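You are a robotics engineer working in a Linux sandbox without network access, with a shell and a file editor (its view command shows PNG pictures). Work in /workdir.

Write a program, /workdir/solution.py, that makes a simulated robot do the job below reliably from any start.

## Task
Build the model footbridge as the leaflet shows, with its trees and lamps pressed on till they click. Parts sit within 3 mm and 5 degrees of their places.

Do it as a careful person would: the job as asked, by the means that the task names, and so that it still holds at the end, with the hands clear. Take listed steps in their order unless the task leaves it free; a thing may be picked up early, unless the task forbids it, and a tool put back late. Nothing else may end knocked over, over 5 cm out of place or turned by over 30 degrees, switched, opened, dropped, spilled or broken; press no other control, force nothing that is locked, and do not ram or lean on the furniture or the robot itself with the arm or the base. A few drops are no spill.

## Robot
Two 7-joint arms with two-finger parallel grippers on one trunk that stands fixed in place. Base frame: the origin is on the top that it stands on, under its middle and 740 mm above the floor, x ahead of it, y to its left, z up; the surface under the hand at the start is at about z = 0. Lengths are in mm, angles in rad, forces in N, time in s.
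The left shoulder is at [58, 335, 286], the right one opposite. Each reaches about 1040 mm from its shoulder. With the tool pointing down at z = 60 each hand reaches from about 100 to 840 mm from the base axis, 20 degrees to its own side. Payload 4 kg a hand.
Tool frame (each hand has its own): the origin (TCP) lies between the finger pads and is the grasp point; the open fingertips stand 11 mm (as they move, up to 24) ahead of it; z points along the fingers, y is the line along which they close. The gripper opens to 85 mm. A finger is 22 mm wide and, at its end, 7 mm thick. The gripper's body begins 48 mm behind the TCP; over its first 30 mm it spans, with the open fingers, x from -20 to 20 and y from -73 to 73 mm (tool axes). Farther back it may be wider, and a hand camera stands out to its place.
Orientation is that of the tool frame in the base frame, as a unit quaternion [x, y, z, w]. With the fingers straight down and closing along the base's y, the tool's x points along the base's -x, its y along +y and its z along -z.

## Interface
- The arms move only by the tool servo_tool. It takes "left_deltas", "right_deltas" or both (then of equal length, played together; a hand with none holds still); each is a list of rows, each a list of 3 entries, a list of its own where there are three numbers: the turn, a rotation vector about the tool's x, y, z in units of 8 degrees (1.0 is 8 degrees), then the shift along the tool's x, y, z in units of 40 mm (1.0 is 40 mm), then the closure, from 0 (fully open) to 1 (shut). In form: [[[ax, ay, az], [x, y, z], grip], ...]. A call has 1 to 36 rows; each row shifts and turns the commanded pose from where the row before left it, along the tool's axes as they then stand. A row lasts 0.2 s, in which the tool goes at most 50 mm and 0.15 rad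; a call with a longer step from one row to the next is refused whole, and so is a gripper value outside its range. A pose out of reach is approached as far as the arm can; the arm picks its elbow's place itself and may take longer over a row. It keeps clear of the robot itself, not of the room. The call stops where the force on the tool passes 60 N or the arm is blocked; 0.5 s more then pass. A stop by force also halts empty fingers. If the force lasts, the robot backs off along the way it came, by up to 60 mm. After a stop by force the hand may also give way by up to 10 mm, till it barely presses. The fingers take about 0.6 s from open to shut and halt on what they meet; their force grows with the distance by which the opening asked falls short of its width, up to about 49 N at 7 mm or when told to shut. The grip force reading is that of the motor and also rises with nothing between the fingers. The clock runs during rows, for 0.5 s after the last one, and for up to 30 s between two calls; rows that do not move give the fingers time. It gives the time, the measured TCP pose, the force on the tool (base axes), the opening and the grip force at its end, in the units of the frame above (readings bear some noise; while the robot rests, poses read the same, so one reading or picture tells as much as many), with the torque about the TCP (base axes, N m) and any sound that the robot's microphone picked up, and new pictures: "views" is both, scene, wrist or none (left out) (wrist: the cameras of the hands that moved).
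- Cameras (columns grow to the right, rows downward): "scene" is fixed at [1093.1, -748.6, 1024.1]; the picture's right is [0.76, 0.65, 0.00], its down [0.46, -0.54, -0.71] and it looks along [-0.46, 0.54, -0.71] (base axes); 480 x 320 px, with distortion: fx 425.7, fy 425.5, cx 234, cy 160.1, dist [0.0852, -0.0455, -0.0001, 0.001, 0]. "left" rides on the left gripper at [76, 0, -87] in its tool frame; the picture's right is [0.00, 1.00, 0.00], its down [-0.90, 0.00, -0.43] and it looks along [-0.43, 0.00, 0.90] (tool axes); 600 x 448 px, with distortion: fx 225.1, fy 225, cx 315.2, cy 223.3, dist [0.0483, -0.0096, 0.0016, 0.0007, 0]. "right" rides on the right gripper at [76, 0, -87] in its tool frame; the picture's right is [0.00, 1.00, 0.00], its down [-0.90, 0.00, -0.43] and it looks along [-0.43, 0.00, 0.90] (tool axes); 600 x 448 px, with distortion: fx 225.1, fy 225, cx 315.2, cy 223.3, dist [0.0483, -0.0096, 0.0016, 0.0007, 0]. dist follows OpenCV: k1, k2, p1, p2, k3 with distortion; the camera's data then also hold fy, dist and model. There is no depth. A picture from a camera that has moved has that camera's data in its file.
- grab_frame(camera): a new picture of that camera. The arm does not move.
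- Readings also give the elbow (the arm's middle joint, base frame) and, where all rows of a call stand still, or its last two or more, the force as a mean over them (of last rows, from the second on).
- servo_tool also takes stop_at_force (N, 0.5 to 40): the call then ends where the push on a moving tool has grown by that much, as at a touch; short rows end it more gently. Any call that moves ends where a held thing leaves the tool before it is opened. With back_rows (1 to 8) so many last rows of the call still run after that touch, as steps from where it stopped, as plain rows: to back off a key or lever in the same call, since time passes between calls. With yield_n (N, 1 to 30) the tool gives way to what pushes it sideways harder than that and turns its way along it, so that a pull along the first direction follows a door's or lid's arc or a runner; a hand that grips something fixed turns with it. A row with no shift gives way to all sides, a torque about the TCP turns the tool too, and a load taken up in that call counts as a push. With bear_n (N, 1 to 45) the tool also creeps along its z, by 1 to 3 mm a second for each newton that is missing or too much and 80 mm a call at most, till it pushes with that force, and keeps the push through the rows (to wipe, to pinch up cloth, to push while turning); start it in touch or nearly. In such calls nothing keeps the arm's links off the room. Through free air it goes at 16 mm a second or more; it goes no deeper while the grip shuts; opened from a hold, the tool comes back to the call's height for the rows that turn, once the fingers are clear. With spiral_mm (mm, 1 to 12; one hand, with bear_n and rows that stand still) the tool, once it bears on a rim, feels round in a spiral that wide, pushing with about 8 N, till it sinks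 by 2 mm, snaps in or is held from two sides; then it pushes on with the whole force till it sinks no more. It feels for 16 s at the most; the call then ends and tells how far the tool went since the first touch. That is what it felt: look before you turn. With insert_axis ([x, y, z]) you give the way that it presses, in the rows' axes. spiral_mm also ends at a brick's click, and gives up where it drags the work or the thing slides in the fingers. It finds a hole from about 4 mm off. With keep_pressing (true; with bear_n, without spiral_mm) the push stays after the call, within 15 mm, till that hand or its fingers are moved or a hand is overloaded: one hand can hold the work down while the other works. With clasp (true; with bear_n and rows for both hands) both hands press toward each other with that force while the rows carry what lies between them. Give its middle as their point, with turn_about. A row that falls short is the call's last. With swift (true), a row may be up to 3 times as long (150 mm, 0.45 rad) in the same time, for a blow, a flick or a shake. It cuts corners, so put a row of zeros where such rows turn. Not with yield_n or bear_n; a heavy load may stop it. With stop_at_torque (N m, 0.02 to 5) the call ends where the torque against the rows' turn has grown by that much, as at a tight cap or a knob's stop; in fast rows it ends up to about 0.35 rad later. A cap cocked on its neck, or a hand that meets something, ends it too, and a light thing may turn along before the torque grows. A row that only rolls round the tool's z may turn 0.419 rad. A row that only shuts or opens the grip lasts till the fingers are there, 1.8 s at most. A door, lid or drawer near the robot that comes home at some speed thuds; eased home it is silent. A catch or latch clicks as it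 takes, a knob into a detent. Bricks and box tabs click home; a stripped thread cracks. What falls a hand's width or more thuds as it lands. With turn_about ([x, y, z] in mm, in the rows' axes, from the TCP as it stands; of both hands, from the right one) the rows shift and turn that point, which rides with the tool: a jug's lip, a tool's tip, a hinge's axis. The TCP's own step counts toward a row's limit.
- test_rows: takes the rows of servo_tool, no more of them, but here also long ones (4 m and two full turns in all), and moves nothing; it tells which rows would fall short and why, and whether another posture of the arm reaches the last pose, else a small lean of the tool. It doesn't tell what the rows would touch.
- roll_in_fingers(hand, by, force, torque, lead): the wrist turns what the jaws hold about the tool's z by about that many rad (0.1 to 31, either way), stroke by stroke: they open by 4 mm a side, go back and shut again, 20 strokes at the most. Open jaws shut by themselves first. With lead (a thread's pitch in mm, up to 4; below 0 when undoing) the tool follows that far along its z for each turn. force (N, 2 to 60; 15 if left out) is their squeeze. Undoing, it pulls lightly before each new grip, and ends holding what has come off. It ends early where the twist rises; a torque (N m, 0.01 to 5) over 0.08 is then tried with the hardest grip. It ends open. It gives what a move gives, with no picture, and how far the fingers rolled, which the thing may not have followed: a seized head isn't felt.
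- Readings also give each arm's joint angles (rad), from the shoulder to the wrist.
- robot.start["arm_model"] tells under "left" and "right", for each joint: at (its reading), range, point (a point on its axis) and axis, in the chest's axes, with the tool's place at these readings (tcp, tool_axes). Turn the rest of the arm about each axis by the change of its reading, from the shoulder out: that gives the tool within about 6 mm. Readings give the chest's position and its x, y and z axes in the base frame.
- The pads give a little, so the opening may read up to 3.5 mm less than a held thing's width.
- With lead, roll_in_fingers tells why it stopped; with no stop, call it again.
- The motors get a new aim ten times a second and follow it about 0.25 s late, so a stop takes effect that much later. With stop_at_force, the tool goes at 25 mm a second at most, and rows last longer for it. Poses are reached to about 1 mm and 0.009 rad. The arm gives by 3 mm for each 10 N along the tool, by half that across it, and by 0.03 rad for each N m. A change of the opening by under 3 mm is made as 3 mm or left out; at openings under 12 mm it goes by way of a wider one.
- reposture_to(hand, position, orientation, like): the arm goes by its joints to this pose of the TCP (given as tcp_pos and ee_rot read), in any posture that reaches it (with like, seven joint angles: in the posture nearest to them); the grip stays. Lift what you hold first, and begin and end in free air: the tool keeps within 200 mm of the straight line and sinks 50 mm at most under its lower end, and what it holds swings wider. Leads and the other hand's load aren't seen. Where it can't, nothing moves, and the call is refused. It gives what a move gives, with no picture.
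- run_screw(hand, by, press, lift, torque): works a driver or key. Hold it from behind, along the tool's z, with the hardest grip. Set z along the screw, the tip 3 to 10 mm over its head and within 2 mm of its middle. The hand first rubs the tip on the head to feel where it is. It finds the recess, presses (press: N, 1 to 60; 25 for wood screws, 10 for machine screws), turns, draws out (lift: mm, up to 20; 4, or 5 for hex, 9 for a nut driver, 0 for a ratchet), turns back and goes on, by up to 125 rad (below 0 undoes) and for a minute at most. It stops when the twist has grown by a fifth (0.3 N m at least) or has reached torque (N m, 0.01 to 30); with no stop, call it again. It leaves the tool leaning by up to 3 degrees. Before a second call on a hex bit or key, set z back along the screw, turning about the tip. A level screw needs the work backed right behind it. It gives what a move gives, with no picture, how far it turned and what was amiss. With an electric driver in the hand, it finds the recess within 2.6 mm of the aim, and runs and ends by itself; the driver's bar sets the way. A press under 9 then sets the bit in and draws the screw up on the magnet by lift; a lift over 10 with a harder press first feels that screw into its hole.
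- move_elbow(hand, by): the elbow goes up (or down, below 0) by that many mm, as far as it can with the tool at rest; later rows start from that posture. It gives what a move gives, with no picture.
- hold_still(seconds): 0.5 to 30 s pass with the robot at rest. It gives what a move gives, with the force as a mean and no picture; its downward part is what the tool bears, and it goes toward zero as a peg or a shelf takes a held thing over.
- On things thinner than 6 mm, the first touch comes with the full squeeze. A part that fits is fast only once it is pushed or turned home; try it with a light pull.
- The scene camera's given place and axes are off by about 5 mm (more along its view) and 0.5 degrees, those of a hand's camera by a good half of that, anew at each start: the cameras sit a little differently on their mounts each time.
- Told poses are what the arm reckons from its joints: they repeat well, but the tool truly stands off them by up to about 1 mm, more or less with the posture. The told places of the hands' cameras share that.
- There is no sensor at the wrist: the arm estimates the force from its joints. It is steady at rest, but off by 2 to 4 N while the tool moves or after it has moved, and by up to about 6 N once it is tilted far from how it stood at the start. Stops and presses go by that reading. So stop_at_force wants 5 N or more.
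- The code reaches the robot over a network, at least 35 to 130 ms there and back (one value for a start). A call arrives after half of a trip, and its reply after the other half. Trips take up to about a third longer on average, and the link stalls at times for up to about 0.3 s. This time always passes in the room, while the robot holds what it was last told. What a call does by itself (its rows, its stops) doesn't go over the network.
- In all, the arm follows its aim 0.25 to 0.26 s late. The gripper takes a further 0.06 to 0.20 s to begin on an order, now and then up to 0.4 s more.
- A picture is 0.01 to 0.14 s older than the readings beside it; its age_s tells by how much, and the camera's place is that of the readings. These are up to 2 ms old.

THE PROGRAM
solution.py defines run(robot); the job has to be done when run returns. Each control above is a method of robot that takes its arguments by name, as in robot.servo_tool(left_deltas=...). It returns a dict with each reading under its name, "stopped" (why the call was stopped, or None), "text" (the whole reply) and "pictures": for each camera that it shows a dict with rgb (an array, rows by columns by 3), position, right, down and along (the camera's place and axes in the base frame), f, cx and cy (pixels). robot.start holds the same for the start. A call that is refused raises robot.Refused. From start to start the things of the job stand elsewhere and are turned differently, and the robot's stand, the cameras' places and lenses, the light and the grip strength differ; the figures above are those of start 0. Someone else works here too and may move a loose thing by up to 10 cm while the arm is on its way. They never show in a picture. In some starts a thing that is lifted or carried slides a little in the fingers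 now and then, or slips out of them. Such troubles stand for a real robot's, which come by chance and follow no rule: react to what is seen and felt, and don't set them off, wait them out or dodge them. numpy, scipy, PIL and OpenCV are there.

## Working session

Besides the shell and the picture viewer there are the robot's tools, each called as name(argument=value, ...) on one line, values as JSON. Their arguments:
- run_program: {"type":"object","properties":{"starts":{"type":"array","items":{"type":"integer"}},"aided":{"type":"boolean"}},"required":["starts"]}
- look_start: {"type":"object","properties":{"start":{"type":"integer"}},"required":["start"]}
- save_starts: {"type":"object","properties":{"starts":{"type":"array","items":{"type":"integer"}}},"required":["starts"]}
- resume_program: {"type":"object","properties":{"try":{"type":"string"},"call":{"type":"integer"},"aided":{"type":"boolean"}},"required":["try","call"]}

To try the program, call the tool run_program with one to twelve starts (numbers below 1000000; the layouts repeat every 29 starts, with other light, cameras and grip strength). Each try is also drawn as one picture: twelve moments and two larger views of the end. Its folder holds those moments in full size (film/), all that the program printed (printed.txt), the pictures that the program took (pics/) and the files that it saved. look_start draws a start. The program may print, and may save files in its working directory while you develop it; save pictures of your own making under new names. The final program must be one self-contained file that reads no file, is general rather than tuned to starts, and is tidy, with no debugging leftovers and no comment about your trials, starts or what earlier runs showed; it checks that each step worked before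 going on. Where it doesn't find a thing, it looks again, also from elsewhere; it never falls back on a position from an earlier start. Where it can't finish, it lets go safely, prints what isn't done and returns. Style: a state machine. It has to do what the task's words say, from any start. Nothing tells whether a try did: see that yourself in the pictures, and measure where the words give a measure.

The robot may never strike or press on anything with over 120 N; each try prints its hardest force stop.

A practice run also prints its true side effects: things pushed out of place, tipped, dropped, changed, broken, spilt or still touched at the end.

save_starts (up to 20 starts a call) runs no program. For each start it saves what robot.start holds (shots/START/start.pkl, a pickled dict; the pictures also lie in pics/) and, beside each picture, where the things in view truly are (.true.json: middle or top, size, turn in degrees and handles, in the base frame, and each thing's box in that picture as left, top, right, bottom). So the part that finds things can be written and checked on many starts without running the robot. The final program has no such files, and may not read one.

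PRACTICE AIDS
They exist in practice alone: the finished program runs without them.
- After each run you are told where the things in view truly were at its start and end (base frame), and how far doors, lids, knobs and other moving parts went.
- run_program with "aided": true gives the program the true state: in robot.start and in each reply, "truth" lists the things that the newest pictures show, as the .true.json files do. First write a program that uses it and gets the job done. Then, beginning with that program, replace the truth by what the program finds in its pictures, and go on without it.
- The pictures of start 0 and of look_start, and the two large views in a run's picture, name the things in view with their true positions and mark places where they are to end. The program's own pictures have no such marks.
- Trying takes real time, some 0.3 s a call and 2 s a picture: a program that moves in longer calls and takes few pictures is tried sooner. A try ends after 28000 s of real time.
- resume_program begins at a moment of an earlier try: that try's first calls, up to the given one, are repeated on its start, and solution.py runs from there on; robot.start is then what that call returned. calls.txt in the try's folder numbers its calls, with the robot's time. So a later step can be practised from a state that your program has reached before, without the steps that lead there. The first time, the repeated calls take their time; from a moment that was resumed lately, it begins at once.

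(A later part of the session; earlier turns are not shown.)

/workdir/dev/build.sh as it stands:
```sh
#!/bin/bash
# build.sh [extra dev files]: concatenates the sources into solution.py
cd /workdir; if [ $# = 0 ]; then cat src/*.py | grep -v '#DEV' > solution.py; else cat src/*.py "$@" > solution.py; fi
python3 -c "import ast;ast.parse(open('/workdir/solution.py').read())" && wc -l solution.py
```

run_program(starts=[225,226,227,228,229,230,231,232,233,234,235,236])

```text
start 225: the program ran to its end; ended at 980 s after 528 calls; force stops 0; side effects: none; picture: runs/029_start225/film.png
truly, at the start (base frame, mm): bridge baseboard middle [455.0, -70.0, 25.0], turned 90.0 degrees; bridge deck middle [610.0, -70.0, 20.0], turned 90.0 degrees; bridge pier middle [514.0, 180.0, 36.0], turned -112.0 degrees; bridge stair middle [341.0, 267.0, 32.0], turned -9.0 degrees; bridge truss middle [505.0, -380.0, 55.0], turned -180.0 degrees; bridge pier middle [576.0, 294.0, 36.0], turned -97.0 degrees; bridge stair middle [353.0, 339.0, 34.0], turned 149.0 degrees; bridge truss middle [505.0, -435.0, 55.0], turned -180.0 degrees; cross beam middle [409.0, -329.0, 17.0], turned -58.0 degrees; cross beam middle [651.0, -320.0, 17.0], turned 41.0 degrees; cross beam middle [478.0, -323.0, 17.0], turned 49.0 degrees; model street lamp middle [625.0, 105.0, 54.0], turned 90.0 degrees; model tree middle [478.0, 371.0, 15.0], turned 51.0 degrees; model street lamp middle [625.0, 160.0, 54.0], turned 90.0 degrees; model tree middle [670.0, 379.0, 15.0], turned 21.0 degrees; bridge project board middle [525.0, -70.0, 11.0], turned 90.0 degrees
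truly, at the end (base frame, mm): bridge baseboard middle [454.0, -70.0, 25.0], turned 90.0 degrees; bridge deck middle [454.0, -70.0, 72.0], turned 90.0 degrees; bridge pier middle [454.0, 35.0, 52.0], turned -90.0 degrees; bridge stair middle [454.0, 87.0, 54.0], turned -90.0 degrees; bridge truss middle [477.0, -70.0, 111.0], turned -90.0 degrees; bridge pier middle [455.0, -175.0, 52.0], turned 90.0 degrees; bridge stair middle [455.0, -228.0, 54.0], turned 90.0 degrees; bridge truss middle [432.0, -70.0, 111.0], turned -90.0 degrees; cross beam middle [455.0, -70.0, 149.0], turned -89.0 degrees; cross beam middle [454.0, -1.0, 149.0], turned 91.0 degrees; cross beam middle [455.0, -141.0, 149.0], turned 91.0 degrees; model street lamp middle [508.0, -240.0, 70.0], turned 89.0 degrees; model tree middle [402.0, -230.0, 73.0], turned 99.0 degrees; model street lamp middle [507.0, 100.0, 70.0], turned 91.0 degrees; model tree middle [401.0, 90.0, 73.0], turned -100.0 degrees; orange t-shirt middle [180.0, -544.0, 39.0], its own corners (two of the hem, then the upper outer ends) [[185.0, -463.0, 6.0], [203.0, -539.0, 5.0], [82.0, -560.0, 5.0], [253.0, -483.0, 7.0]], the middle of its top edge [128.0, -636.0, 6.0], 17% lying open
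Setback: the pier slid in the fingers
Setback: the tree slipped out
Setback: the tree slid in the fingers
Setback: the lamp slid in the fingers
The footbridge is built.

start 226: the program ran to its end; ended at 1005 s after 550 calls; force stops 0; side effects: none; picture: runs/029_start226/film.png
truly, at the start (base frame, mm): bridge baseboard middle [455.0, -70.0, 25.0], turned 90.0 degrees; bridge deck middle [610.0, -70.0, 20.0], turned 90.0 degrees; bridge pier middle [557.0, 185.0, 36.0], turned -157.0 degrees; bridge stair middle [442.0, 252.0, 38.0], turned -43.0 degrees; bridge truss middle [505.0, -380.0, 55.0], turned -180.0 degrees; bridge pier middle [546.0, 284.0, 36.0], turned 143.0 degrees; bridge stair middle [446.0, 389.0, 17.0], turned -28.0 degrees; bridge truss middle [505.0, -435.0, 55.0], turned -180.0 degrees; cross beam middle [512.0, -308.0, 17.0], turned 92.0 degrees; cross beam middle [432.0, -326.0, 17.0], turned -121.0 degrees; cross beam middle [666.0, -288.0, 17.0], turned 47.0 degrees; model street lamp middle [625.0, 105.0, 54.0], turned 90.0 degrees; model tree middle [324.0, 272.0, 15.0], turned -148.0 degrees; model street lamp middle [625.0, 160.0, 54.0], turned 90.0 degrees; model tree middle [655.0, 300.0, 27.0], turned 91.0 degrees; bridge project board middle [525.0, -70.0, 11.0], turned 90.0 degrees
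truly, at the end (base frame, mm): bridge baseboard middle [455.0, -70.0, 25.0], turned 90.0 degrees; bridge deck middle [455.0, -70.0, 72.0], turned 90.0 degrees; bridge pier middle [455.0, -175.0, 52.0], turned 90.0 degrees; bridge stair middle [455.0, 87.0, 54.0], turned -90.0 degrees; bridge truss middle [477.0, -70.0, 111.0], turned -90.0 degrees; bridge pier middle [455.0, 35.0, 52.0], turned 90.0 degrees; bridge stair middle [455.0, -226.0, 54.0], turned 90.0 degrees; bridge truss middle [433.0, -69.0, 111.0], turned -90.0 degrees; cross beam middle [455.0, -70.0, 149.0], turned 90.0 degrees; cross beam middle [455.0, -140.0, 149.0], turned -90.0 degrees; cross beam middle [455.0, 1.0, 149.0], turned 89.0 degrees; model street lamp middle [508.0, -240.0, 70.0], turned 90.0 degrees; model tree middle [402.0, 90.0, 73.0], turned -33.0 degrees; model street lamp middle [508.0, 100.0, 70.0], turned 91.0 degrees; model tree middle [402.0, -230.0, 73.0], turned 79.0 degrees; orange t-shirt middle [180.0, -544.0, 39.0], its own corners (two of the hem, then the upper outer ends) [[185.0, -463.0, 6.0], [203.0, -539.0, 5.0], [82.0, -560.0, 5.0], [253.0, -483.0, 7.0]], the middle of its top edge [128.0, -636.0, 6.0], 17% lying open
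Setback: the deck isn't where it was
Setback: no deck is to be had
Setback: the truss slid in the fingers
Setback: the truss slid in the fingers
The footbridge is built.

start 227: the program ran to its end; ended at 1103 s after 507 calls; force stops 0; side effects: none; picture: runs/029_start227/film.png
truly, at the start (base frame, mm): bridge baseboard middle [476.0, -125.0, 25.0], turned 96.0 degrees; bridge deck middle [610.0, -120.0, 20.0], turned 90.0 degrees; bridge pier middle [549.0, 134.0, 36.0], turned -39.0 degrees; bridge stair middle [691.0, 316.0, 26.0], turned -143.0 degrees; bridge truss middle [505.0, -430.0, 55.0], turned 180.0 degrees; bridge pier middle [510.0, 209.0, 36.0], turned 43.0 degrees; bridge stair middle [536.0, 306.0, 32.0], turned 156.0 degrees; bridge truss middle [505.0, -485.0, 55.0], turned 180.0 degrees; cross beam middle [673.0, -181.0, 17.0], turned 23.0 degrees; cross beam middle [678.0, -264.0, 17.0], turned 33.0 degrees; cross beam middle [622.0, -355.0, 17.0], turned 173.0 degrees; model street lamp middle [625.0, 55.0, 54.0], turned 90.0 degrees; model tree middle [425.0, 324.0, 15.0], turned 78.0 degrees; model street lamp middle [625.0, 110.0, 54.0], turned 90.0 degrees; model tree middle [583.0, 239.0, 27.0], turned -177.0 degrees; bridge project board middle [525.0, -120.0, 11.0], turned 90.0 degrees
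truly, at the end (base frame, mm): bridge baseboard middle [476.0, -125.0, 25.0], turned 96.0 degrees; bridge deck middle [476.0, -126.0, 72.0], turned 96.0 degrees; bridge pier middle [465.0, -21.0, 52.0], turned -84.0 degrees; bridge stair middle [691.0, 316.0, 26.0], turned -143.0 degrees; bridge truss middle [505.0, -430.0, 55.0], turned 180.0 degrees; bridge pier middle [488.0, -230.0, 52.0], turned 96.0 degrees; bridge stair middle [459.0, 31.0, 54.0], turned -84.0 degrees; bridge truss middle [505.0, -485.0, 55.0], turned 180.0 degrees; cross beam middle [673.0, -181.0, 17.0], turned 23.0 degrees; cross beam middle [678.0, -264.0, 17.0], turned 33.0 degrees; cross beam middle [622.0, -355.0, 17.0], turned 173.0 degrees; model street lamp middle [625.0, 55.0, 54.0], turned 90.0 degrees; model tree middle [425.0, 324.0, 15.0], turned 78.0 degrees; model street lamp middle [625.0, 110.0, 54.0], turned 90.0 degrees; model tree middle [582.0, 240.0, 27.0], turned 119.0 degrees; orange t-shirt middle [180.0, -594.0, 39.0], its own corners (two of the hem, then the upper outer ends) [[185.0, -513.0, 6.0], [203.0, -589.0, 5.0], [82.0, -610.0, 5.0], [253.0, -533.0, 7.0]], the middle of its top edge [127.0, -686.0, 6.0], 17% lying open
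Setback: no stair is to be had
Setback: no stair is to be had
Setback: no stair is to be had
Setback: no stair is to be had
Setback: no stair is to be had
Setback: no stair is to be had
Not in place: stair, truss, truss, cross beam, cross beam, cross beam, tree, tree, lamp, lamp

start 228: the program ran to its end; ended at 894 s after 480 calls; force stops 0; side effects: none; picture: runs/029_start228/film.png
truly, at the start (base frame, mm): bridge baseboard middle [447.0, -153.0, 25.0], turned -86.0 degrees; bridge deck middle [610.0, -70.0, 20.0], turned 90.0 degrees; bridge pier middle [525.0, 195.0, 36.0], turned 90.0 degrees; bridge stair middle [629.0, 361.0, 32.0], turned 40.0 degrees; bridge truss middle [505.0, -380.0, 55.0], turned -180.0 degrees; bridge pier middle [525.0, 275.0, 36.0], turned 90.0 degrees; bridge stair middle [383.0, 208.0, 38.0], turned -60.0 degrees; bridge truss middle [505.0, -435.0, 55.0], turned -180.0 degrees; cross beam middle [673.0, -152.0, 17.0], turned -9.0 degrees; cross beam middle [575.0, -279.0, 17.0], turned -79.0 degrees; cross beam middle [638.0, -253.0, 17.0], turned 4.0 degrees; model street lamp middle [625.0, 105.0, 54.0], turned 90.0 degrees; model tree middle [385.0, 374.0, 15.0], turned 160.0 degrees; model street lamp middle [625.0, 160.0, 54.0], turned 90.0 degrees; model tree middle [671.0, 170.0, 27.0], turned 163.0 degrees; bridge leaflet middle [237.0, -65.0, 133.0], turned 90.0 degrees
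truly, at the end (base frame, mm): bridge baseboard middle [447.0, -153.0, 25.0], turned -87.0 degrees; bridge deck middle [447.0, -153.0, 72.0], turned 93.0 degrees; bridge pier middle [440.0, -48.0, 52.0], turned 93.0 degrees; bridge stair middle [456.0, -310.0, 54.0], turned 93.0 degrees; bridge truss middle [425.0, -153.0, 111.0], turned -87.0 degrees; bridge pier middle [453.0, -257.0, 52.0], turned -86.0 degrees; bridge stair middle [438.0, 4.0, 54.0], turned -87.0 degrees; bridge truss middle [469.0, -151.0, 111.0], turned -87.0 degrees; cross beam middle [443.0, -82.0, 149.0], turned 92.0 degrees; cross beam middle [446.0, -153.0, 149.0], turned -87.0 degrees; cross beam middle [452.0, -222.0, 149.0], turned 92.0 degrees; model street lamp middle [404.0, -326.0, 70.0], turned 87.0 degrees; model tree middle [509.0, -310.0, 73.0], turned -37.0 degrees; model street lamp middle [384.0, 14.0, 70.0], turned 90.0 degrees; model tree middle [490.0, 10.0, 73.0], turned 133.0 degrees; orange t-shirt middle [180.0, -544.0, 39.0], its own corners (two of the hem, then the upper outer ends) [[185.0, -463.0, 6.0], [203.0, -539.0, 5.0], [82.0, -560.0, 5.0], [253.0, -483.0, 7.0]], the middle of its top edge [128.0, -636.0, 6.0], 17% lying open
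The footbridge is built.

start 229: the program ran to its end; ended at 888 s after 488 calls; force stops 0; side effects: none; picture: runs/029_start229/film.png
truly, at the start (base frame, mm): bridge baseboard middle [457.0, -65.0, 25.0], turned 91.0 degrees; bridge deck middle [580.0, -113.0, 20.0], turned -90.0 degrees; bridge pier middle [523.0, 201.0, 36.0], turned 91.0 degrees; bridge stair middle [471.0, 351.0, 34.0], turned 110.0 degrees; bridge truss middle [511.0, -374.0, 55.0], turned -179.0 degrees; bridge pier middle [506.0, 260.0, 36.0], turned 46.0 degrees; bridge stair middle [582.0, 362.0, 32.0], turned 161.0 degrees; bridge truss middle [512.0, -429.0, 55.0], turned -179.0 degrees; cross beam middle [450.0, -325.0, 17.0], turned -47.0 degrees; cross beam middle [595.0, -321.0, 17.0], turned 146.0 degrees; cross beam middle [673.0, -177.0, 17.0], turned 162.0 degrees; model street lamp middle [624.0, 113.0, 54.0], turned 91.0 degrees; model tree middle [674.0, 312.0, 27.0], turned 174.0 degrees; model street lamp middle [623.0, 168.0, 54.0], turned 91.0 degrees; model tree middle [673.0, 152.0, 27.0], turned -67.0 degrees; bridge leaflet middle [223.0, -59.0, 133.0], turned 83.0 degrees
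truly, at the end (base frame, mm): bridge baseboard middle [456.0, -65.0, 25.0], turned 91.0 degrees; bridge deck middle [457.0, -65.0, 72.0], turned -89.0 degrees; bridge pier middle [458.0, -170.0, 52.0], turned 91.0 degrees; bridge stair middle [454.0, 92.0, 54.0], turned -89.0 degrees; bridge truss middle [479.0, -64.0, 111.0], turned -89.0 degrees; bridge pier middle [455.0, 39.0, 52.0], turned -89.0 degrees; bridge stair middle [459.0, -222.0, 54.0], turned 91.0 degrees; bridge truss middle [435.0, -65.0, 111.0], turned -89.0 degrees; cross beam middle [459.0, -134.0, 149.0], turned -89.0 degrees; cross beam middle [457.0, -65.0, 149.0], turned -88.0 degrees; cross beam middle [456.0, 6.0, 149.0], turned -89.0 degrees; model street lamp middle [512.0, -234.0, 70.0], turned 91.0 degrees; model tree middle [401.0, 94.0, 73.0], turned 113.0 degrees; model street lamp middle [507.0, 106.0, 70.0], turned 91.0 degrees; model tree middle [406.0, -226.0, 73.0], turned 178.0 degrees; orange t-shirt middle [180.0, -544.0, 39.0], its own corners (two of the hem, then the upper outer ends) [[185.0, -463.0, 6.0], [203.0, -539.0, 5.0], [82.0, -560.0, 5.0], [253.0, -483.0, 7.0]], the middle of its top edge [128.0, -636.0, 6.0], 17% lying open
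Setback: the tree slid in the fingers
The footbridge is built.

start 230: the program ran to its end; ended at 972 s after 520 calls; force stops 0; side effects: none; picture: runs/029_start230/film.png
truly, at the start (base frame, mm): bridge baseboard middle [455.0, -70.0, 25.0], turned 90.0 degrees; bridge deck middle [610.0, -70.0, 20.0], turned 90.0 degrees; bridge pier middle [525.0, 195.0, 36.0], turned 90.0 degrees; bridge stair middle [415.0, 253.0, 38.0], turned 77.0 degrees; bridge truss middle [505.0, -380.0, 55.0], turned 180.0 degrees; bridge pier middle [550.0, 278.0, 36.0], turned 168.0 degrees; bridge stair middle [315.0, 331.0, 17.0], turned -77.0 degrees; bridge truss middle [505.0, -435.0, 55.0], turned 180.0 degrees; cross beam middle [672.0, -228.0, 17.0], turned -109.0 degrees; cross beam middle [678.0, -359.0, 17.0], turned -157.0 degrees; cross beam middle [516.0, -302.0, 17.0], turned -89.0 degrees; model street lamp middle [625.0, 105.0, 54.0], turned 90.0 degrees; model tree middle [547.0, 459.0, 15.0], turned 75.0 degrees; model street lamp middle [625.0, 160.0, 54.0], turned 90.0 degrees; model tree middle [643.0, 279.0, 27.0], turned 36.0 degrees; bridge project board middle [525.0, -70.0, 11.0], turned 90.0 degrees
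truly, at the end (base frame, mm): bridge baseboard middle [455.0, -70.0, 25.0], turned 90.0 degrees; bridge deck middle [456.0, -70.0, 72.0], turned 90.0 degrees; bridge pier middle [455.0, 35.0, 52.0], turned 90.0 degrees; bridge stair middle [454.0, 87.0, 54.0], turned -90.0 degrees; bridge truss middle [478.0, -69.0, 111.0], turned -90.0 degrees; bridge pier middle [456.0, -175.0, 52.0], turned 90.0 degrees; bridge stair middle [456.0, -228.0, 54.0], turned 90.0 degrees; bridge truss middle [434.0, -70.0, 111.0], turned -90.0 degrees; cross beam middle [457.0, -139.0, 149.0], turned -89.0 degrees; cross beam middle [456.0, 1.0, 149.0], turned -89.0 degrees; cross beam middle [456.0, -69.0, 149.0], turned -90.0 degrees; model street lamp middle [508.0, -240.0, 70.0], turned 95.0 degrees; model tree middle [401.0, 90.0, 73.0], turned 179.0 degrees; model street lamp middle [507.0, 100.0, 70.0], turned 90.0 degrees; model tree middle [402.0, -230.0, 73.0], turned 94.0 degrees; orange t-shirt middle [180.0, -544.0, 39.0], its own corners (two of the hem, then the upper outer ends) [[185.0, -463.0, 6.0], [203.0, -539.0, 5.0], [82.0, -560.0, 5.0], [253.0, -483.0, 7.0]], the middle of its top edge [127.0, -636.0, 6.0], 17% lying open
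Setback: the pier slid in the fingers
Setback: the stair slid in the fingers
Setback: the tree slid in the fingers
The footbridge is built.

start 231: the program ran to its end; ended at 863 s after 475 calls; force stops 0; side effects: none; picture: runs/029_start231/film.png
truly, at the start (base frame, mm): bridge baseboard middle [450.0, -68.0, 25.0], turned 89.0 degrees; bridge deck middle [605.0, -70.0, 20.0], turned 89.0 degrees; bridge pier middle [576.0, 237.0, 36.0], turned -138.0 degrees; bridge stair middle [613.0, 380.0, 26.0], turned -31.0 degrees; bridge truss middle [497.0, -378.0, 55.0], turned 179.0 degrees; bridge pier middle [493.0, 277.0, 36.0], turned 158.0 degrees; bridge stair middle [390.0, 296.0, 38.0], turned -25.0 degrees; bridge truss middle [497.0, -433.0, 55.0], turned 179.0 degrees; cross beam middle [416.0, -322.0, 17.0], turned 91.0 degrees; cross beam middle [598.0, -284.0, 17.0], turned 89.0 degrees; cross beam middle [626.0, -330.0, 17.0], turned -106.0 degrees; model street lamp middle [622.0, 105.0, 54.0], turned 89.0 degrees; model tree middle [538.0, 362.0, 15.0], turned 97.0 degrees; model street lamp middle [623.0, 160.0, 54.0], turned 89.0 degrees; model tree middle [673.0, 269.0, 27.0], turned -77.0 degrees; bridge project board middle [520.0, -69.0, 11.0], turned 89.0 degrees
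truly, at the end (base frame, mm): bridge baseboard middle [450.0, -68.0, 25.0], turned 89.0 degrees; bridge deck middle [450.0, -68.0, 72.0], turned 89.0 degrees; bridge pier middle [449.0, -173.0, 52.0], turned 90.0 degrees; bridge stair middle [448.0, -225.0, 54.0], turned 89.0 degrees; bridge truss middle [473.0, -68.0, 111.0], turned -91.0 degrees; bridge pier middle [452.0, 37.0, 52.0], turned 89.0 degrees; bridge stair middle [452.0, 88.0, 54.0], turned -91.0 degrees; bridge truss middle [428.0, -67.0, 111.0], turned -91.0 degrees; cross beam middle [450.0, -137.0, 149.0], turned 89.0 degrees; cross beam middle [451.0, -67.0, 149.0], turned 89.0 degrees; cross beam middle [452.0, 2.0, 149.0], turned -91.0 degrees; model street lamp middle [500.0, -239.0, 70.0], turned 91.0 degrees; model tree middle [399.0, 93.0, 73.0], turned -112.0 degrees; model street lamp middle [505.0, 101.0, 70.0], turned 86.0 degrees; model tree middle [394.0, -227.0, 73.0], turned 103.0 degrees; orange t-shirt middle [180.0, -544.0, 39.0], its own corners (two of the hem, then the upper outer ends) [[185.0, -463.0, 6.0], [203.0, -539.0, 5.0], [82.0, -560.0, 5.0], [253.0, -483.0, 7.0]], the middle of its top edge [127.0, -636.0, 6.0], 17% lying open
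Setback: the truss slid in the fingers
Setback: the cross beam stood on a rim
Setback: the cross beam slid in the fingers
The footbridge is built.

start 232: the program ran to its end; ended at 945 s after 507 calls; force stops 0; side effects: none; picture: runs/029_start232/film.png
truly, at the start (base frame, mm): bridge baseboard middle [455.0, -70.0, 25.0], turned 90.0 degrees; bridge deck middle [610.0, -70.0, 20.0], turned 90.0 degrees; bridge pier middle [506.0, 213.0, 36.0], turned -174.0 degrees; bridge stair middle [311.0, 221.0, 17.0], turned 60.0 degrees; bridge truss middle [505.0, -380.0, 55.0], turned -180.0 degrees; bridge pier middle [519.0, 297.0, 36.0], turned 95.0 degrees; bridge stair middle [399.0, 366.0, 31.0], turned 45.0 degrees; bridge truss middle [505.0, -435.0, 55.0], turned -180.0 degrees; cross beam middle [673.0, -346.0, 17.0], turned -24.0 degrees; cross beam middle [405.0, -334.0, 17.0], turned 140.0 degrees; cross beam middle [531.0, -298.0, 17.0], turned 94.0 degrees; model street lamp middle [625.0, 105.0, 54.0], turned 90.0 degrees; model tree middle [459.0, 194.0, 27.0], turned 166.0 degrees; model street lamp middle [625.0, 160.0, 54.0], turned 90.0 degrees; model tree middle [549.0, 355.0, 17.0], turned 95.0 degrees; bridge leaflet middle [242.0, -61.0, 133.0], turned 89.0 degrees
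truly, at the end (base frame, mm): bridge baseboard middle [455.0, -70.0, 25.0], turned 90.0 degrees; bridge deck middle [456.0, -70.0, 72.0], turned 90.0 degrees; bridge pier middle [455.0, -175.0, 52.0], turned -90.0 degrees; bridge stair middle [455.0, -227.0, 54.0], turned 90.0 degrees; bridge truss middle [478.0, -70.0, 111.0], turned -90.0 degrees; bridge pier middle [455.0, 35.0, 52.0], turned 90.0 degrees; bridge stair middle [455.0, 87.0, 54.0], turned -90.0 degrees; bridge truss middle [433.0, -69.0, 111.0], turned -90.0 degrees; cross beam middle [455.0, 0.0, 149.0], turned 89.0 degrees; cross beam middle [455.0, -70.0, 149.0], turned 89.0 degrees; cross beam middle [455.0, -139.0, 149.0], turned 89.0 degrees; model street lamp middle [508.0, 100.0, 70.0], turned 90.0 degrees; model tree middle [402.0, 90.0, 73.0], turned 37.0 degrees; model street lamp middle [508.0, -240.0, 70.0], turned 30.0 degrees; model tree middle [402.0, -230.0, 73.0], turned 81.0 degrees; orange t-shirt middle [180.0, -544.0, 39.0], its own corners (two of the hem, then the upper outer ends) [[185.0, -463.0, 6.0], [203.0, -539.0, 5.0], [82.0, -560.0, 5.0], [253.0, -483.0, 7.0]], the middle of its top edge [128.0, -636.0, 6.0], 17% lying open
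Setback: the pier slipped out
The footbridge is built.

start 233: the program ran to its end; ended at 989 s after 518 calls; force stops 0; side effects: none; picture: runs/029_start233/film.png
truly, at the start (base frame, mm): bridge baseboard middle [405.0, -120.0, 25.0], turned 90.0 degrees; bridge deck middle [564.0, -92.0, 20.0], turned -89.0 degrees; bridge pier middle [464.0, 152.0, 36.0], turned -78.0 degrees; bridge stair middle [550.0, 320.0, 26.0], turned -68.0 degrees; bridge truss middle [455.0, -430.0, 55.0], turned -180.0 degrees; bridge pier middle [496.0, 242.0, 36.0], turned 2.0 degrees; bridge stair middle [347.0, 230.0, 38.0], turned 107.0 degrees; bridge truss middle [455.0, -485.0, 55.0], turned -180.0 degrees; cross beam middle [600.0, -345.0, 17.0], turned -178.0 degrees; cross beam middle [500.0, -236.0, 17.0], turned 6.0 degrees; cross beam middle [346.0, -376.0, 17.0], turned -42.0 degrees; model street lamp middle [575.0, 55.0, 54.0], turned 90.0 degrees; model tree middle [419.0, 212.0, 27.0], turned -138.0 degrees; model street lamp middle [575.0, 110.0, 54.0], turned 90.0 degrees; model tree middle [414.0, 409.0, 15.0], turned 106.0 degrees; bridge project board middle [475.0, -120.0, 11.0], turned 90.0 degrees
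truly, at the end (base frame, mm): bridge baseboard middle [405.0, -120.0, 25.0], turned 90.0 degrees; bridge deck middle [405.0, -120.0, 72.0], turned -90.0 degrees; bridge pier middle [405.0, -15.0, 52.0], turned -90.0 degrees; bridge stair middle [405.0, 37.0, 54.0], turned -90.0 degrees; bridge truss middle [383.0, -119.0, 111.0], turned -90.0 degrees; bridge pier middle [405.0, -225.0, 52.0], turned -90.0 degrees; bridge stair middle [405.0, -276.0, 54.0], turned 90.0 degrees; bridge truss middle [428.0, -119.0, 111.0], turned -90.0 degrees; cross beam middle [405.0, -119.0, 149.0], turned -89.0 degrees; cross beam middle [405.0, -49.0, 149.0], turned 91.0 degrees; cross beam middle [406.0, -189.0, 149.0], turned -89.0 degrees; model street lamp middle [458.0, -290.0, 70.0], turned 91.0 degrees; model tree middle [352.0, 40.0, 73.0], turned -133.0 degrees; model street lamp middle [458.0, 50.0, 70.0], turned 91.0 degrees; model tree middle [352.0, -280.0, 73.0], turned 20.0 degrees; orange t-shirt middle [130.0, -594.0, 39.0], its own corners (two of the hem, then the upper outer ends) [[135.0, -513.0, 6.0], [153.0, -589.0, 5.0], [32.0, -610.0, 5.0], [203.0, -533.0, 7.0]], the middle of its top edge [78.0, -686.0, 6.0], 17% lying open
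Setback: the pier slipped out
Setback: things have moved
Setback: the stair stood on a rim
Setback: the tree isn't where it was
The footbridge is built.

start 234: the program ran to its end; ended at 813 s after 444 calls; force stops 0; side effects: none; picture: runs/029_start234/film.png
truly, at the start (base frame, mm): bridge baseboard middle [455.0, -70.0, 25.0], turned 90.0 degrees; bridge deck middle [580.0, -142.0, 20.0], turned 94.0 degrees; bridge pier middle [510.0, 201.0, 36.0], turned -130.0 degrees; bridge stair middle [452.0, 267.0, 38.0], turned -11.0 degrees; bridge truss middle [505.0, -380.0, 55.0], turned -180.0 degrees; bridge pier middle [563.0, 283.0, 36.0], turned 56.0 degrees; bridge stair middle [681.0, 288.0, 38.0], turned -103.0 degrees; bridge truss middle [505.0, -435.0, 55.0], turned -180.0 degrees; cross beam middle [481.0, -317.0, 17.0], turned -75.0 degrees; cross beam middle [669.0, -358.0, 17.0], turned -154.0 degrees; cross beam middle [672.0, -193.0, 17.0], turned -164.0 degrees; model street lamp middle [625.0, 105.0, 54.0], turned 90.0 degrees; model tree middle [377.0, 326.0, 27.0], turned 81.0 degrees; model street lamp middle [625.0, 160.0, 54.0], turned 90.0 degrees; model tree middle [371.0, 182.0, 27.0], turned 104.0 degrees; bridge project board middle [525.0, -70.0, 11.0], turned 90.0 degrees
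truly, at the end (base frame, mm): bridge baseboard middle [455.0, -70.0, 25.0], turned 90.0 degrees; bridge deck middle [455.0, -69.0, 72.0], turned 90.0 degrees; bridge pier middle [455.0, 36.0, 52.0], turned 90.0 degrees; bridge stair middle [455.0, 87.0, 54.0], turned -90.0 degrees; bridge truss middle [477.0, -68.0, 111.0], turned -90.0 degrees; bridge pier middle [455.0, -174.0, 52.0], turned -90.0 degrees; bridge stair middle [454.0, -227.0, 54.0], turned 90.0 degrees; bridge truss middle [433.0, -68.0, 111.0], turned -90.0 degrees; cross beam middle [455.0, -138.0, 149.0], turned -90.0 degrees; cross beam middle [455.0, -69.0, 149.0], turned -90.0 degrees; cross beam middle [455.0, 2.0, 149.0], turned -90.0 degrees; model street lamp middle [507.0, -240.0, 70.0], turned 95.0 degrees; model tree middle [401.0, -230.0, 73.0], turned 72.0 degrees; model street lamp middle [508.0, 100.0, 70.0], turned 90.0 degrees; model tree middle [402.0, 90.0, 73.0], turned 156.0 degrees; orange t-shirt middle [180.0, -544.0, 39.0], its own corners (two of the hem, then the upper outer ends) [[185.0, -463.0, 6.0], [203.0, -539.0, 5.0], [82.0, -560.0, 5.0], [253.0, -483.0, 7.0]], the middle of its top edge [128.0, -636.0, 6.0], 17% lying open
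The footbridge is built.

start 235: the program ran to its end; ended at 804 s after 452 calls; force stops 0; side effects: none; picture: runs/029_start235/film.png
truly, at the start (base frame, mm): bridge baseboard middle [455.0, -70.0, 25.0], turned 90.0 degrees; bridge deck middle [610.0, -70.0, 20.0], turned 90.0 degrees; bridge pier middle [493.0, 209.0, 36.0], turned -77.0 degrees; bridge stair middle [399.0, 333.0, 38.0], turned -54.0 degrees; bridge truss middle [505.0, -380.0, 55.0], turned -180.0 degrees; bridge pier middle [482.0, 286.0, 36.0], turned -168.0 degrees; bridge stair middle [465.0, 366.0, 26.0], turned -84.0 degrees; bridge truss middle [505.0, -435.0, 55.0], turned -180.0 degrees; cross beam middle [550.0, -190.0, 17.0], turned 4.0 degrees; cross beam middle [679.0, -314.0, 17.0], turned 60.0 degrees; cross beam middle [599.0, -300.0, 17.0], turned -96.0 degrees; model street lamp middle [625.0, 105.0, 54.0], turned 90.0 degrees; model tree middle [657.0, 315.0, 27.0], turned 147.0 degrees; model street lamp middle [625.0, 160.0, 54.0], turned 90.0 degrees; model tree middle [371.0, 260.0, 27.0], turned 96.0 degrees; bridge project board middle [525.0, -70.0, 11.0], turned 90.0 degrees
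truly, at the end (base frame, mm): bridge baseboard middle [455.0, -70.0, 25.0], turned 90.0 degrees; bridge deck middle [455.0, -69.0, 72.0], turned 90.0 degrees; bridge pier middle [455.0, 36.0, 52.0], turned -90.0 degrees; bridge stair middle [454.0, 87.0, 54.0], turned -90.0 degrees; bridge truss middle [478.0, -68.0, 111.0], turned -90.0 degrees; bridge pier middle [455.0, -174.0, 52.0], turned 90.0 degrees; bridge stair middle [454.0, -226.0, 54.0], turned 90.0 degrees; bridge truss middle [433.0, -68.0, 111.0], turned -90.0 degrees; cross beam middle [455.0, 2.0, 149.0], turned 90.0 degrees; cross beam middle [456.0, -138.0, 149.0], turned 90.0 degrees; cross beam middle [456.0, -68.0, 149.0], turned -90.0 degrees; model street lamp middle [508.0, -240.0, 70.0], turned 92.0 degrees; model tree middle [402.0, 90.0, 73.0], turned -129.0 degrees; model street lamp middle [508.0, 100.0, 70.0], turned 89.0 degrees; model tree middle [402.0, -230.0, 73.0], turned -81.0 degrees; orange t-shirt middle [180.0, -544.0, 39.0], its own corners (two of the hem, then the upper outer ends) [[185.0, -463.0, 6.0], [203.0, -539.0, 5.0], [82.0, -560.0, 5.0], [253.0, -483.0, 7.0]], the middle of its top edge [128.0, -636.0, 6.0], 17% lying open
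Setback: the truss slid in the fingers
Setback: the tree slid in the fingers
The footbridge is built.

start 236: the program ran to its end; ended at 895 s after 480 calls; force stops 0; side effects: none; picture: runs/029_start236/film.png
truly, at the start (base frame, mm): bridge baseboard middle [412.0, -20.0, 25.0], turned 90.0 degrees; bridge deck middle [598.0, -48.0, 20.0], turned -104.0 degrees; bridge pier middle [525.0, 195.0, 36.0], turned 90.0 degrees; bridge stair middle [484.0, 321.0, 38.0], turned 81.0 degrees; bridge truss middle [505.0, -380.0, 55.0], turned -180.0 degrees; bridge pier middle [562.0, 279.0, 36.0], turned 118.0 degrees; bridge stair middle [417.0, 375.0, 26.0], turned 10.0 degrees; bridge truss middle [505.0, -435.0, 55.0], turned -180.0 degrees; cross beam middle [470.0, -325.0, 17.0], turned -70.0 degrees; cross beam middle [618.0, -277.0, 17.0], turned -105.0 degrees; cross beam middle [673.0, -370.0, 17.0], turned 4.0 degrees; model street lamp middle [625.0, 105.0, 54.0], turned 90.0 degrees; model tree middle [371.0, 244.0, 27.0], turned -107.0 degrees; model street lamp middle [625.0, 160.0, 54.0], turned 90.0 degrees; model tree middle [544.0, 351.0, 18.0], turned 65.0 degrees; bridge project board middle [525.0, -70.0, 11.0], turned 90.0 degrees
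truly, at the end (base frame, mm): bridge baseboard middle [442.0, -27.0, 25.0], turned 90.0 degrees; bridge deck middle [443.0, -27.0, 72.0], turned -90.0 degrees; bridge pier middle [443.0, 78.0, 52.0], turned 90.0 degrees; bridge stair middle [441.0, -184.0, 54.0], turned 90.0 degrees; bridge truss middle [465.0, -27.0, 111.0], turned -90.0 degrees; bridge pier middle [442.0, -132.0, 52.0], turned 90.0 degrees; bridge stair middle [442.0, 130.0, 54.0], turned -91.0 degrees; bridge truss middle [421.0, -26.0, 111.0], turned -90.0 degrees; cross beam middle [443.0, -96.0, 149.0], turned -90.0 degrees; cross beam middle [443.0, -26.0, 149.0], turned -91.0 degrees; cross beam middle [443.0, 43.0, 149.0], turned 90.0 degrees; model street lamp middle [494.0, -197.0, 70.0], turned 75.0 degrees; model tree middle [389.0, 133.0, 73.0], turned 67.0 degrees; model street lamp middle [496.0, 143.0, 70.0], turned 90.0 degrees; model tree middle [388.0, -187.0, 73.0], turned 81.0 degrees; orange t-shirt middle [180.0, -544.0, 39.0], its own corners (two of the hem, then the upper outer ends) [[185.0, -463.0, 6.0], [203.0, -539.0, 5.0], [82.0, -560.0, 5.0], [253.0, -483.0, 7.0]], the middle of its top edge [127.0, -636.0, 6.0], 17% lying open
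Setback: the truss slid in the fingers
Setback: the truss slid in the fingers
Setback: the tree slid in the fingers
The footbridge is built.
```

```bash
cd /workdir; cmp solution.py /tmp/final_candidate_1.py && echo same; ls runs/029_start227 runs/029_start227/pics | head -30; ls runs/029_start227/pics | wc -l; cat runs/029_start227/printed.txt; head -20 runs/029_start227/calls.txt; cat dev/v1.py; cat dev/r1.py; cat dev/s6.py; cat dev/p4.py
```

```text
same
runs/029_start227:
calls.txt
film
film.png
pics
printed.txt
solution.py

runs/029_start227/pics:
000_left.json
000_left.png
000_right.json
000_right.png
000_scene.json
000_scene.png
001_scene.json
001_scene.png
002_right.json
002_right.png
003_left.json
003_left.png
011_right.json
011_right.png
016_right.json
016_right.png
021_right.json
021_right.png
024_right.json
024_right.png
028_right.json
298
Setback: no stair is to be had
Setback: no stair is to be had
Setback: no stair is to be had
Setback: no stair is to be had
Setback: no stair is to be had
Setback: no stair is to be had
Not in place: stair, truss, truss, cross beam, cross beam, cross beam, tree, tree, lamp, lamp
1 0.1 s grab_frame
2 0.2 s grab_frame
3 0.3 s grab_frame
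4 7.8 s reposture_to
5 14.2 s reposture_to
6 14.4 s test_rows
7 21.0 s servo_tool
8 21.1 s grab_frame
9 21.2 s test_rows
10 29.0 s servo_tool
11 32.6 s servo_tool
12 32.7 s grab_frame
13 32.8 s test_rows
14 40.6 s servo_tool
15 41.6 s servo_tool
16 41.7 s grab_frame
17 41.9 s test_rows
18 44.1 s servo_tool
19 44.1 s grab_frame
20 44.3 s test_rows
exec(open('/workdir/dev/r1.py').read())
r=Run(A2[0]); size=int(A2[1]); ims=[]
for n in map(int,A2[2:]):
    im=cv2.resize(r.view(n).rgb,(size,size*448//600),interpolation=cv2.INTER_AREA); cv2.putText(im,str(n),(3,14),0,0.5,(255,0,255),1); ims.append(im)
tile(ims,1800//size)
import sys; A2=sys.argv[1:]; sys.argv=sys.argv[:1]
exec(open('/workdir/dev/meas.py').read())
KIND={k.name:k for k in (PIER,DECK,STAIR,TRUSS,BEAM,TREE,LAMP)}
class Run:
    def __init__(s,d):
        s.d=d if '/' in d else '/workdir/runs/'+d; D=pickle.load(open(s.d+'/snaps.pkl','rb')); s.snaps=D['snaps']; s.end=D['end']; s.start=D['start']
    def mounts(s,ws):
        M={}
        for h,(e,hue) in ws['mounts'].items():
            f=[x for x in s.snaps if x['hand']==h][0]; M[h]=Mount(f['pic'],f['tool']); M[h].error=e.copy(); M[h].board_hue=hue
        return M
    def view(s,n,M=None):
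        e=s.snaps[n]; M=M or s.mounts(s.end); pic=dict(e['pic']); pic['rgb']=cv2.imread(s.d+'/v%03d.png'%n)[:,:,::-1].copy()
        v=View(pic,M[e['hand']],e['tool'],e['width']); v.name='%d %s'%(n,e['state']); v.hand=e['hand']; v.state=e['state']; v.job=e['world']['job']; return v
    def world(s,n=None):
        ws=s.end if n is None or n>=len(s.snaps) else s.snaps[n]['world']; w=World(); w.baseboard,w.board,w.leaflet,w.extent=ws['baseboard'],ws['board'],ws['leaflet'],ws['extent']
        for k,p,pl in ws['parts']:
            w.parts.append(Part(KIND[k],p))
            if pl is not None: w.parts[-1].place=w.places[pl]; w.places[pl].part=w.parts[-1]
        return w
def eshow(T): return '%s e%s'%(T[:3,3].round(2),np.degrees(Rotation.from_matrix(T[:3,:3]).as_euler('xyz')).round(2))
def pshow(T): return '%s r%s'%(T[:3,3].round(2),np.degrees(rotvec(T)).round(2))
exec(open('/workdir/dev/r1.py').read())
import json
# s6.py mode runs... : the first survey again, offline (mode b: bench only)
def truths(s):
    T={}
    for f in glob.glob('/workdir/shots/%d/pics/*.true.json'%(s%29 if s%29!=14 else 43)):
        J=json.load(open(f)); J=J if isinstance(J,list) else [x for v in J.values() if isinstance(v,list) for x in v]
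        for t in J:
            if isinstance(t,dict) and 'centre' in t: T[t['name'],tuple(np.round(t['centre'],-1))]=t
    return list(T.values())
def first_survey(r):
    ns=list(itertools.takewhile(lambda n:r.snaps[n]['state'] in('survey','locate') and n<20,range(len(r.snaps))))
    ws=r.snaps[ns[-1]+1]['world']; M=r.mounts(r.end)
    for h in M: M[h].error=ws['mounts'][h][0]; M[h].board_hue=np.array([0.12,-0.3])
    vs=[r.view(n,M) for n in ns]; [v.colours() for v in vs]; w=World(); w.baseboard=ws['baseboard']; return w,vs[2:]
if A2:
  for name in A2[1:]:
    r=Run(name); w,vs=first_survey(r); t0=time.time(); ok=w.find_bench(vs); line=name
    bl=[v.covered([(BASEBOARD.shape,w.baseboard)],2) for v in vs]
    for k,p in((BOARD,w.board),(LEAFLET,w.leaflet)):
        if p is None: line+=' NONE'; continue
        t,s=Palette(vs,k.look,bl).sums(p[None]); line+=' | %s %.0f c%.2f e%.2f'%(p[:2,3].round(),heading(p[:3,0]),t[0]/s[0],edge_support(vs,k.shape,p,[(BASEBOARD.shape,w.baseboard)])[0])
    line+=' %s'%np.round(w.extent)
    if A2[0]!='b':
        w.find_missing(vs)
        for k in KIND.values(): line+='\n   '+k.name+''.join(' %s t%.0f s%.2f c%.2f'%(p.middle.round(),angle_between(p.pose[:3,2],Z),p.seen.support,p.seen.colour) for p in w.loose(k))+' MISS'*w.missing(k)
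    print(line,'%.0fs'%(time.time()-t0),flush=True)
exec(open('/workdir/dev/r1.py').read())
import collections
class FakeRobot:
    def __init__(s,n): s.start=pickle.load(open('/workdir/shots/%d/start.pkl'%(n%29 if n%29!=14 else 43),'rb'))
def setup(name,n):
    r=Run(name); w=r.world(n); arms=[Arm(FakeRobot(int(name.split('start')[1])),h) for h in('right','left')]
    for a in arms: a.aim=a.tool=a.home; a.joints=a.chain.solve(a.home_joints,a.home)
    pl=Planner(w,arms); pl.fence_in(); return r,w,arms,pl
def why(pl,arm,part,pose,g,spreads):
    w=pl.world; tool=pose@inverse(g.held); j=arm.posture_at(tool)
    if j is None: return 'ik'
    shut=gripper_shape(g.width,True)
    if gap(shut,tool,w.floors(),2)<1.2: return 'floor'
    for q in w.parts:
        if q is not part and gap(shut,tool,[(q.kind.shape,q.pose)],3)<2: return q.kind.name
    if gap(shut,tool,w.things(part),3)<2: return 'leaflet/robot'
    if not pl.hand_room(part,pose,g,spreads): return 'spread'
    if not pl.visit(arm,part,pose,g,spreads): return 'follow'
    return 'ok'
def report(pl,part):
    part.pose=squared(part.kind,part.pose,Y); print(part.kind.name,part.middle.round(),'axis',part.pose[:3,2].round(2))
    for arm,_ in pl.arms_for(part.middle):
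        C=collections.defaultdict(collections.Counter)
        for g in grasps(part.kind,part.pose):
            C[(g.width,round(heading((inverse(g.held)[:3,2]@np.array([-Z,X+Y,Z]).T))))][why(pl,arm,part,part.pose,g,SPREADS)]+=1
        print('  ',arm.hand,' '.join('%s:%s'%(k,'OK' if c['ok'] else '/'.join(x for x in c if c[x])) for k,c in sorted(C.items())))
def tshow(j,w):
    if not j: return 'None'
    tool=j.part.pose@inverse(j.held); end=j.goal(w)@inverse(j.held)
    return '%s %s %s %s cost %.0f width %d open %.0f/%.0f lean %.0f/%.0f tcp %s'%(j.part.kind.name,j.part.middle.round(),j.arm.hand,'seat' if j.place else eshow(j.end),j.cost,j.grasp.width,j.opening,j.release,lean(tool),lean(end),inverse(j.held)[:3,3].round())
if A2 and ':' in A2[0]:
  for a in A2:
    name,n=a.split(':'); r,w,arms,pl=setup(name,int(n)); places=w.open_places()
    for p in w.loose(places[0].kind): report(pl,p)
    t0=time.time(); print(tshow(pl.next_transfer(places,1) or pl.next_transfer(places,4),w),'%.0fs'%(time.time()-t0))
```

View /workdir/runs/029_start227/film.png

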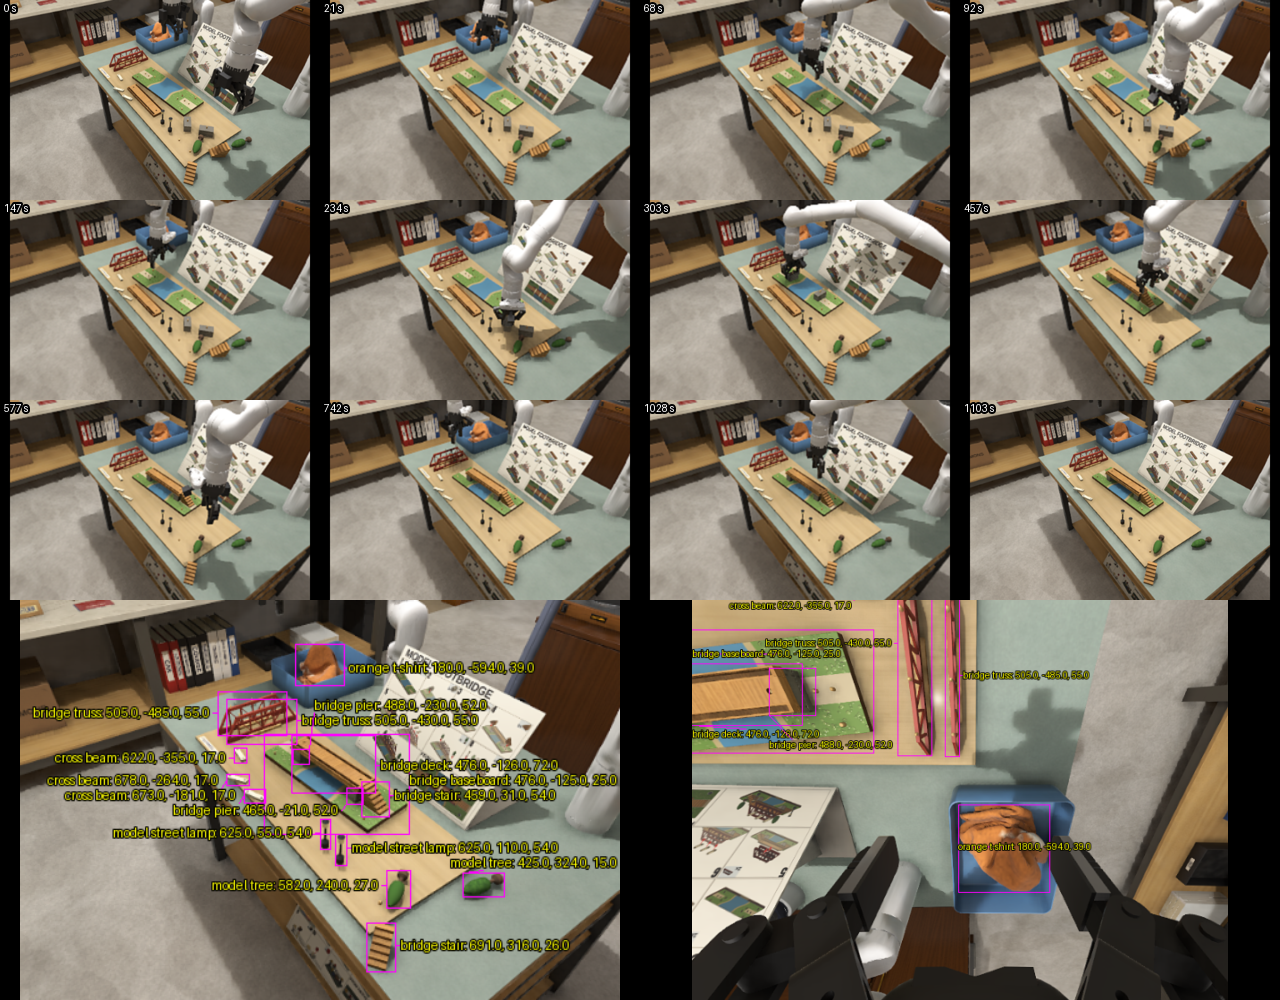

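```bash
cd /workdir; dev/build.sh dev/hooks.py; cat dev/meas.py | head -40; cat runs/029_start227/pics/011_right.json
```

```text
2500 solution.py
import sys,pickle,glob,time
for f in sorted(glob.glob('/workdir/src/*.py')): exec(compile(open(f).read(),f,'exec'))
np.set_printoptions(precision=2, suppress=True, linewidth=160)
def V(f,hand):
    d=pickle.load(open(f,'rb')); L=d['last']
    tool=frame(Rotation.from_quat(L[hand+'_ee_rot']).as_matrix(),L[hand+'_tcp_pos'])
    v=View(d['pic'],MOUNT[hand],tool,L[hand+'_width']); v.name=f.split('/')[-1][:-4]; v.hand=hand; v.last=L
    return v
def ortho(s,T,x0,x1,y0,y1,res):
    xs=np.arange(x0,x1,res);ys=np.arange(y1,y0,-res); gx,gy=np.meshgrid(xs,ys)
    u,ok=s.project(carry(T,np.c_[gx.ravel(),gy.ravel(),0*gx.ravel()])); u[~ok]=-100; u=u.reshape(*gx.shape,2).astype(np.float32)
    return cv2.remap(np.ascontiguousarray(s.rgb),u[...,0],u[...,1],cv2.INTER_CUBIC)
def grid(im,x0,x1,y0,y1,res,step=10):
    im=im.copy(); o=im.copy()
    for x in np.arange(np.ceil(x0/step)*step,x1,step):
        c=int(round((x-x0)/res)); cv2.line(o,(c,0),(c,im.shape[0]),(0,255,255),1); cv2.putText(im,'%d'%x,(c+2,12),0,0.4,(255,0,255),1);cv2.putText(o,'%d'%x,(c+2,12),0,0.4,(255,0,255),1)
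    for y in np.arange(np.ceil(y0/step)*step,y1,step):
        r=int(round((y1-y)/res)); cv2.line(o,(0,r),(im.shape[1],r),(0,255,255),1); cv2.putText(im,'%d'%y,(2,r-2),0,0.4,(255,0,255),1);cv2.putText(o,'%d'%y,(2,r-2),0,0.4,(255,0,255),1)
    return cv2.addWeighted(im,0.65,o,0.35,0)
def og(v,T,x0,x1,y0,y1,res,step=10,gain=1): return grid(np.clip(ortho(v,T,x0,x1,y0,y1,res)*float(gain),0,255).astype(np.uint8),x0,x1,y0,y1,res,step)
def load(run,names,hand): return [V(f'/workdir/runs/{run}/{n}.pkl',hand) for n in names.split()]
def tile(ims,cols,out='/workdir/pics/a.png'):
    h=max(i.shape[0] for i in ims);w=max(i.shape[1] for i in ims); rows=(len(ims)+cols-1)//cols
    W=np.zeros((rows*h,cols*w,3),np.uint8)
    for k,i in enumerate(ims): W[k//cols*h:k//cols*h+i.shape[0],k%cols*w:k%cols*w+i.shape[1]]=i
    cv2.imwrite(out,W[:,:,::-1])
def overlay(v,items,size=470,others=(),pad=8,box=None,gain=1):
    us=[visible_edges(v,s,T,others)[1] for s,T in items]; al=np.vstack(us)
    if box is None:
        if len(al)==0: return np.zeros((size,size,3),np.uint8)
        c=(al.min(0)+al.max(0))/2; r=(al.max(0)-al.min(0)).max()/2+pad
    else: c,r=np.array(box[:2]),box[2]
    sc=size/(2*r); M=np.array([[sc,0,size/2-sc*c[0]],[0,sc,size/2-sc*c[1]]])
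    im=cv2.warpAffine(np.clip(v.rgb*float(gain),0,255).astype(np.uint8),M,(size,size),flags=cv2.INTER_CUBIC)
    for k,u in enumerate(us):
        for p in u@M[:,:2].T+M[:,2]: cv2.circle(im,tuple(np.round(p*16).astype(int)),14,[(0,255,255),(255,0,255),(255,255,0),(255,255,255)][k%4],-1,cv2.LINE_AA,4)
    cv2.putText(im,getattr(v,'name',''),(3,14),0,0.5,(255,0,255),1)
    return im
def show(T): 
    return '%s rot %s'%(T[:3,3],np.degrees(Rotation.from_matrix(T[:3,:3]).as_euler('xyz')))
{"position": [348.5, -199.3, 295.7], "right": [-0.1213, 0.9908, 0.0611], "down": [0.7658, 0.0543, 0.6407], "along": [0.6315, 0.1245, -0.7653], "f": 225.1, "cx": 315.2, "cy": 223.3, "fy": 225.0, "dist": [0.0483, -0.0096, 0.0016, 0.0007, 0], "model": "radial", "age_s": 0.025}
```

run_program(starts=[227])

```text
start 227: the program ran to its end; ended at 893 s after 489 calls; force stops 0; side effects: none; picture: runs/030_start227/film.png
truly, at the start (base frame, mm): bridge baseboard middle [476.0, -125.0, 25.0], turned 96.0 degrees; bridge deck middle [610.0, -120.0, 20.0], turned 90.0 degrees; bridge pier middle [549.0, 134.0, 36.0], turned -39.0 degrees; bridge stair middle [691.0, 316.0, 26.0], turned -143.0 degrees; bridge truss middle [505.0, -430.0, 55.0], turned 180.0 degrees; bridge pier middle [510.0, 209.0, 36.0], turned 43.0 degrees; bridge stair middle [536.0, 306.0, 32.0], turned 156.0 degrees; bridge truss middle [505.0, -485.0, 55.0], turned 180.0 degrees; cross beam middle [673.0, -181.0, 17.0], turned 23.0 degrees; cross beam middle [678.0, -264.0, 17.0], turned 33.0 degrees; cross beam middle [622.0, -355.0, 17.0], turned 173.0 degrees; model street lamp middle [625.0, 55.0, 54.0], turned 90.0 degrees; model tree middle [425.0, 324.0, 15.0], turned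 78.0 degrees; model street lamp middle [625.0, 110.0, 54.0], turned 90.0 degrees; model tree middle [583.0, 239.0, 27.0], turned -177.0 degrees; bridge project board middle [525.0, -120.0, 11.0], turned 90.0 degrees
truly, at the end (base frame, mm): bridge baseboard middle [476.0, -125.0, 25.0], turned 96.0 degrees; bridge deck middle [476.0, -125.0, 72.0], turned 96.0 degrees; bridge pier middle [464.0, -21.0, 52.0], turned -84.0 degrees; bridge stair middle [459.0, 31.0, 54.0], turned -83.0 degrees; bridge truss middle [498.0, -123.0, 111.0], turned -84.0 degrees; bridge pier middle [487.0, -230.0, 52.0], turned 96.0 degrees; bridge stair middle [494.0, -281.0, 54.0], turned 97.0 degrees; bridge truss middle [454.0, -128.0, 111.0], turned -84.0 degrees; cross beam middle [469.0, -56.0, 149.0], turned 95.0 degrees; cross beam middle [477.0, -126.0, 149.0], turned 96.0 degrees; cross beam middle [484.0, -194.0, 149.0], turned -84.0 degrees; model street lamp middle [547.0, -288.0, 70.0], turned 31.0 degrees; model tree middle [441.0, -290.0, 73.0], turned -17.0 degrees; model street lamp middle [510.0, 50.0, 70.0], turned 94.0 degrees; model tree middle [406.0, 28.0, 73.0], turned -118.0 degrees; orange t-shirt middle [180.0, -594.0, 39.0], its own corners (two of the hem, then the upper outer ends) [[185.0, -513.0, 6.0], [203.0, -589.0, 5.0], [82.0, -610.0, 5.0], [253.0, -533.0, 7.0]], the middle of its top edge [127.0, -686.0, 6.0], 17% lying open
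Setback: things have moved
Setback: the lamp stood on a rim
Setback: the lamp slid in the fingers
The footbridge is built.
views 106 calls 304 cpu 145
```

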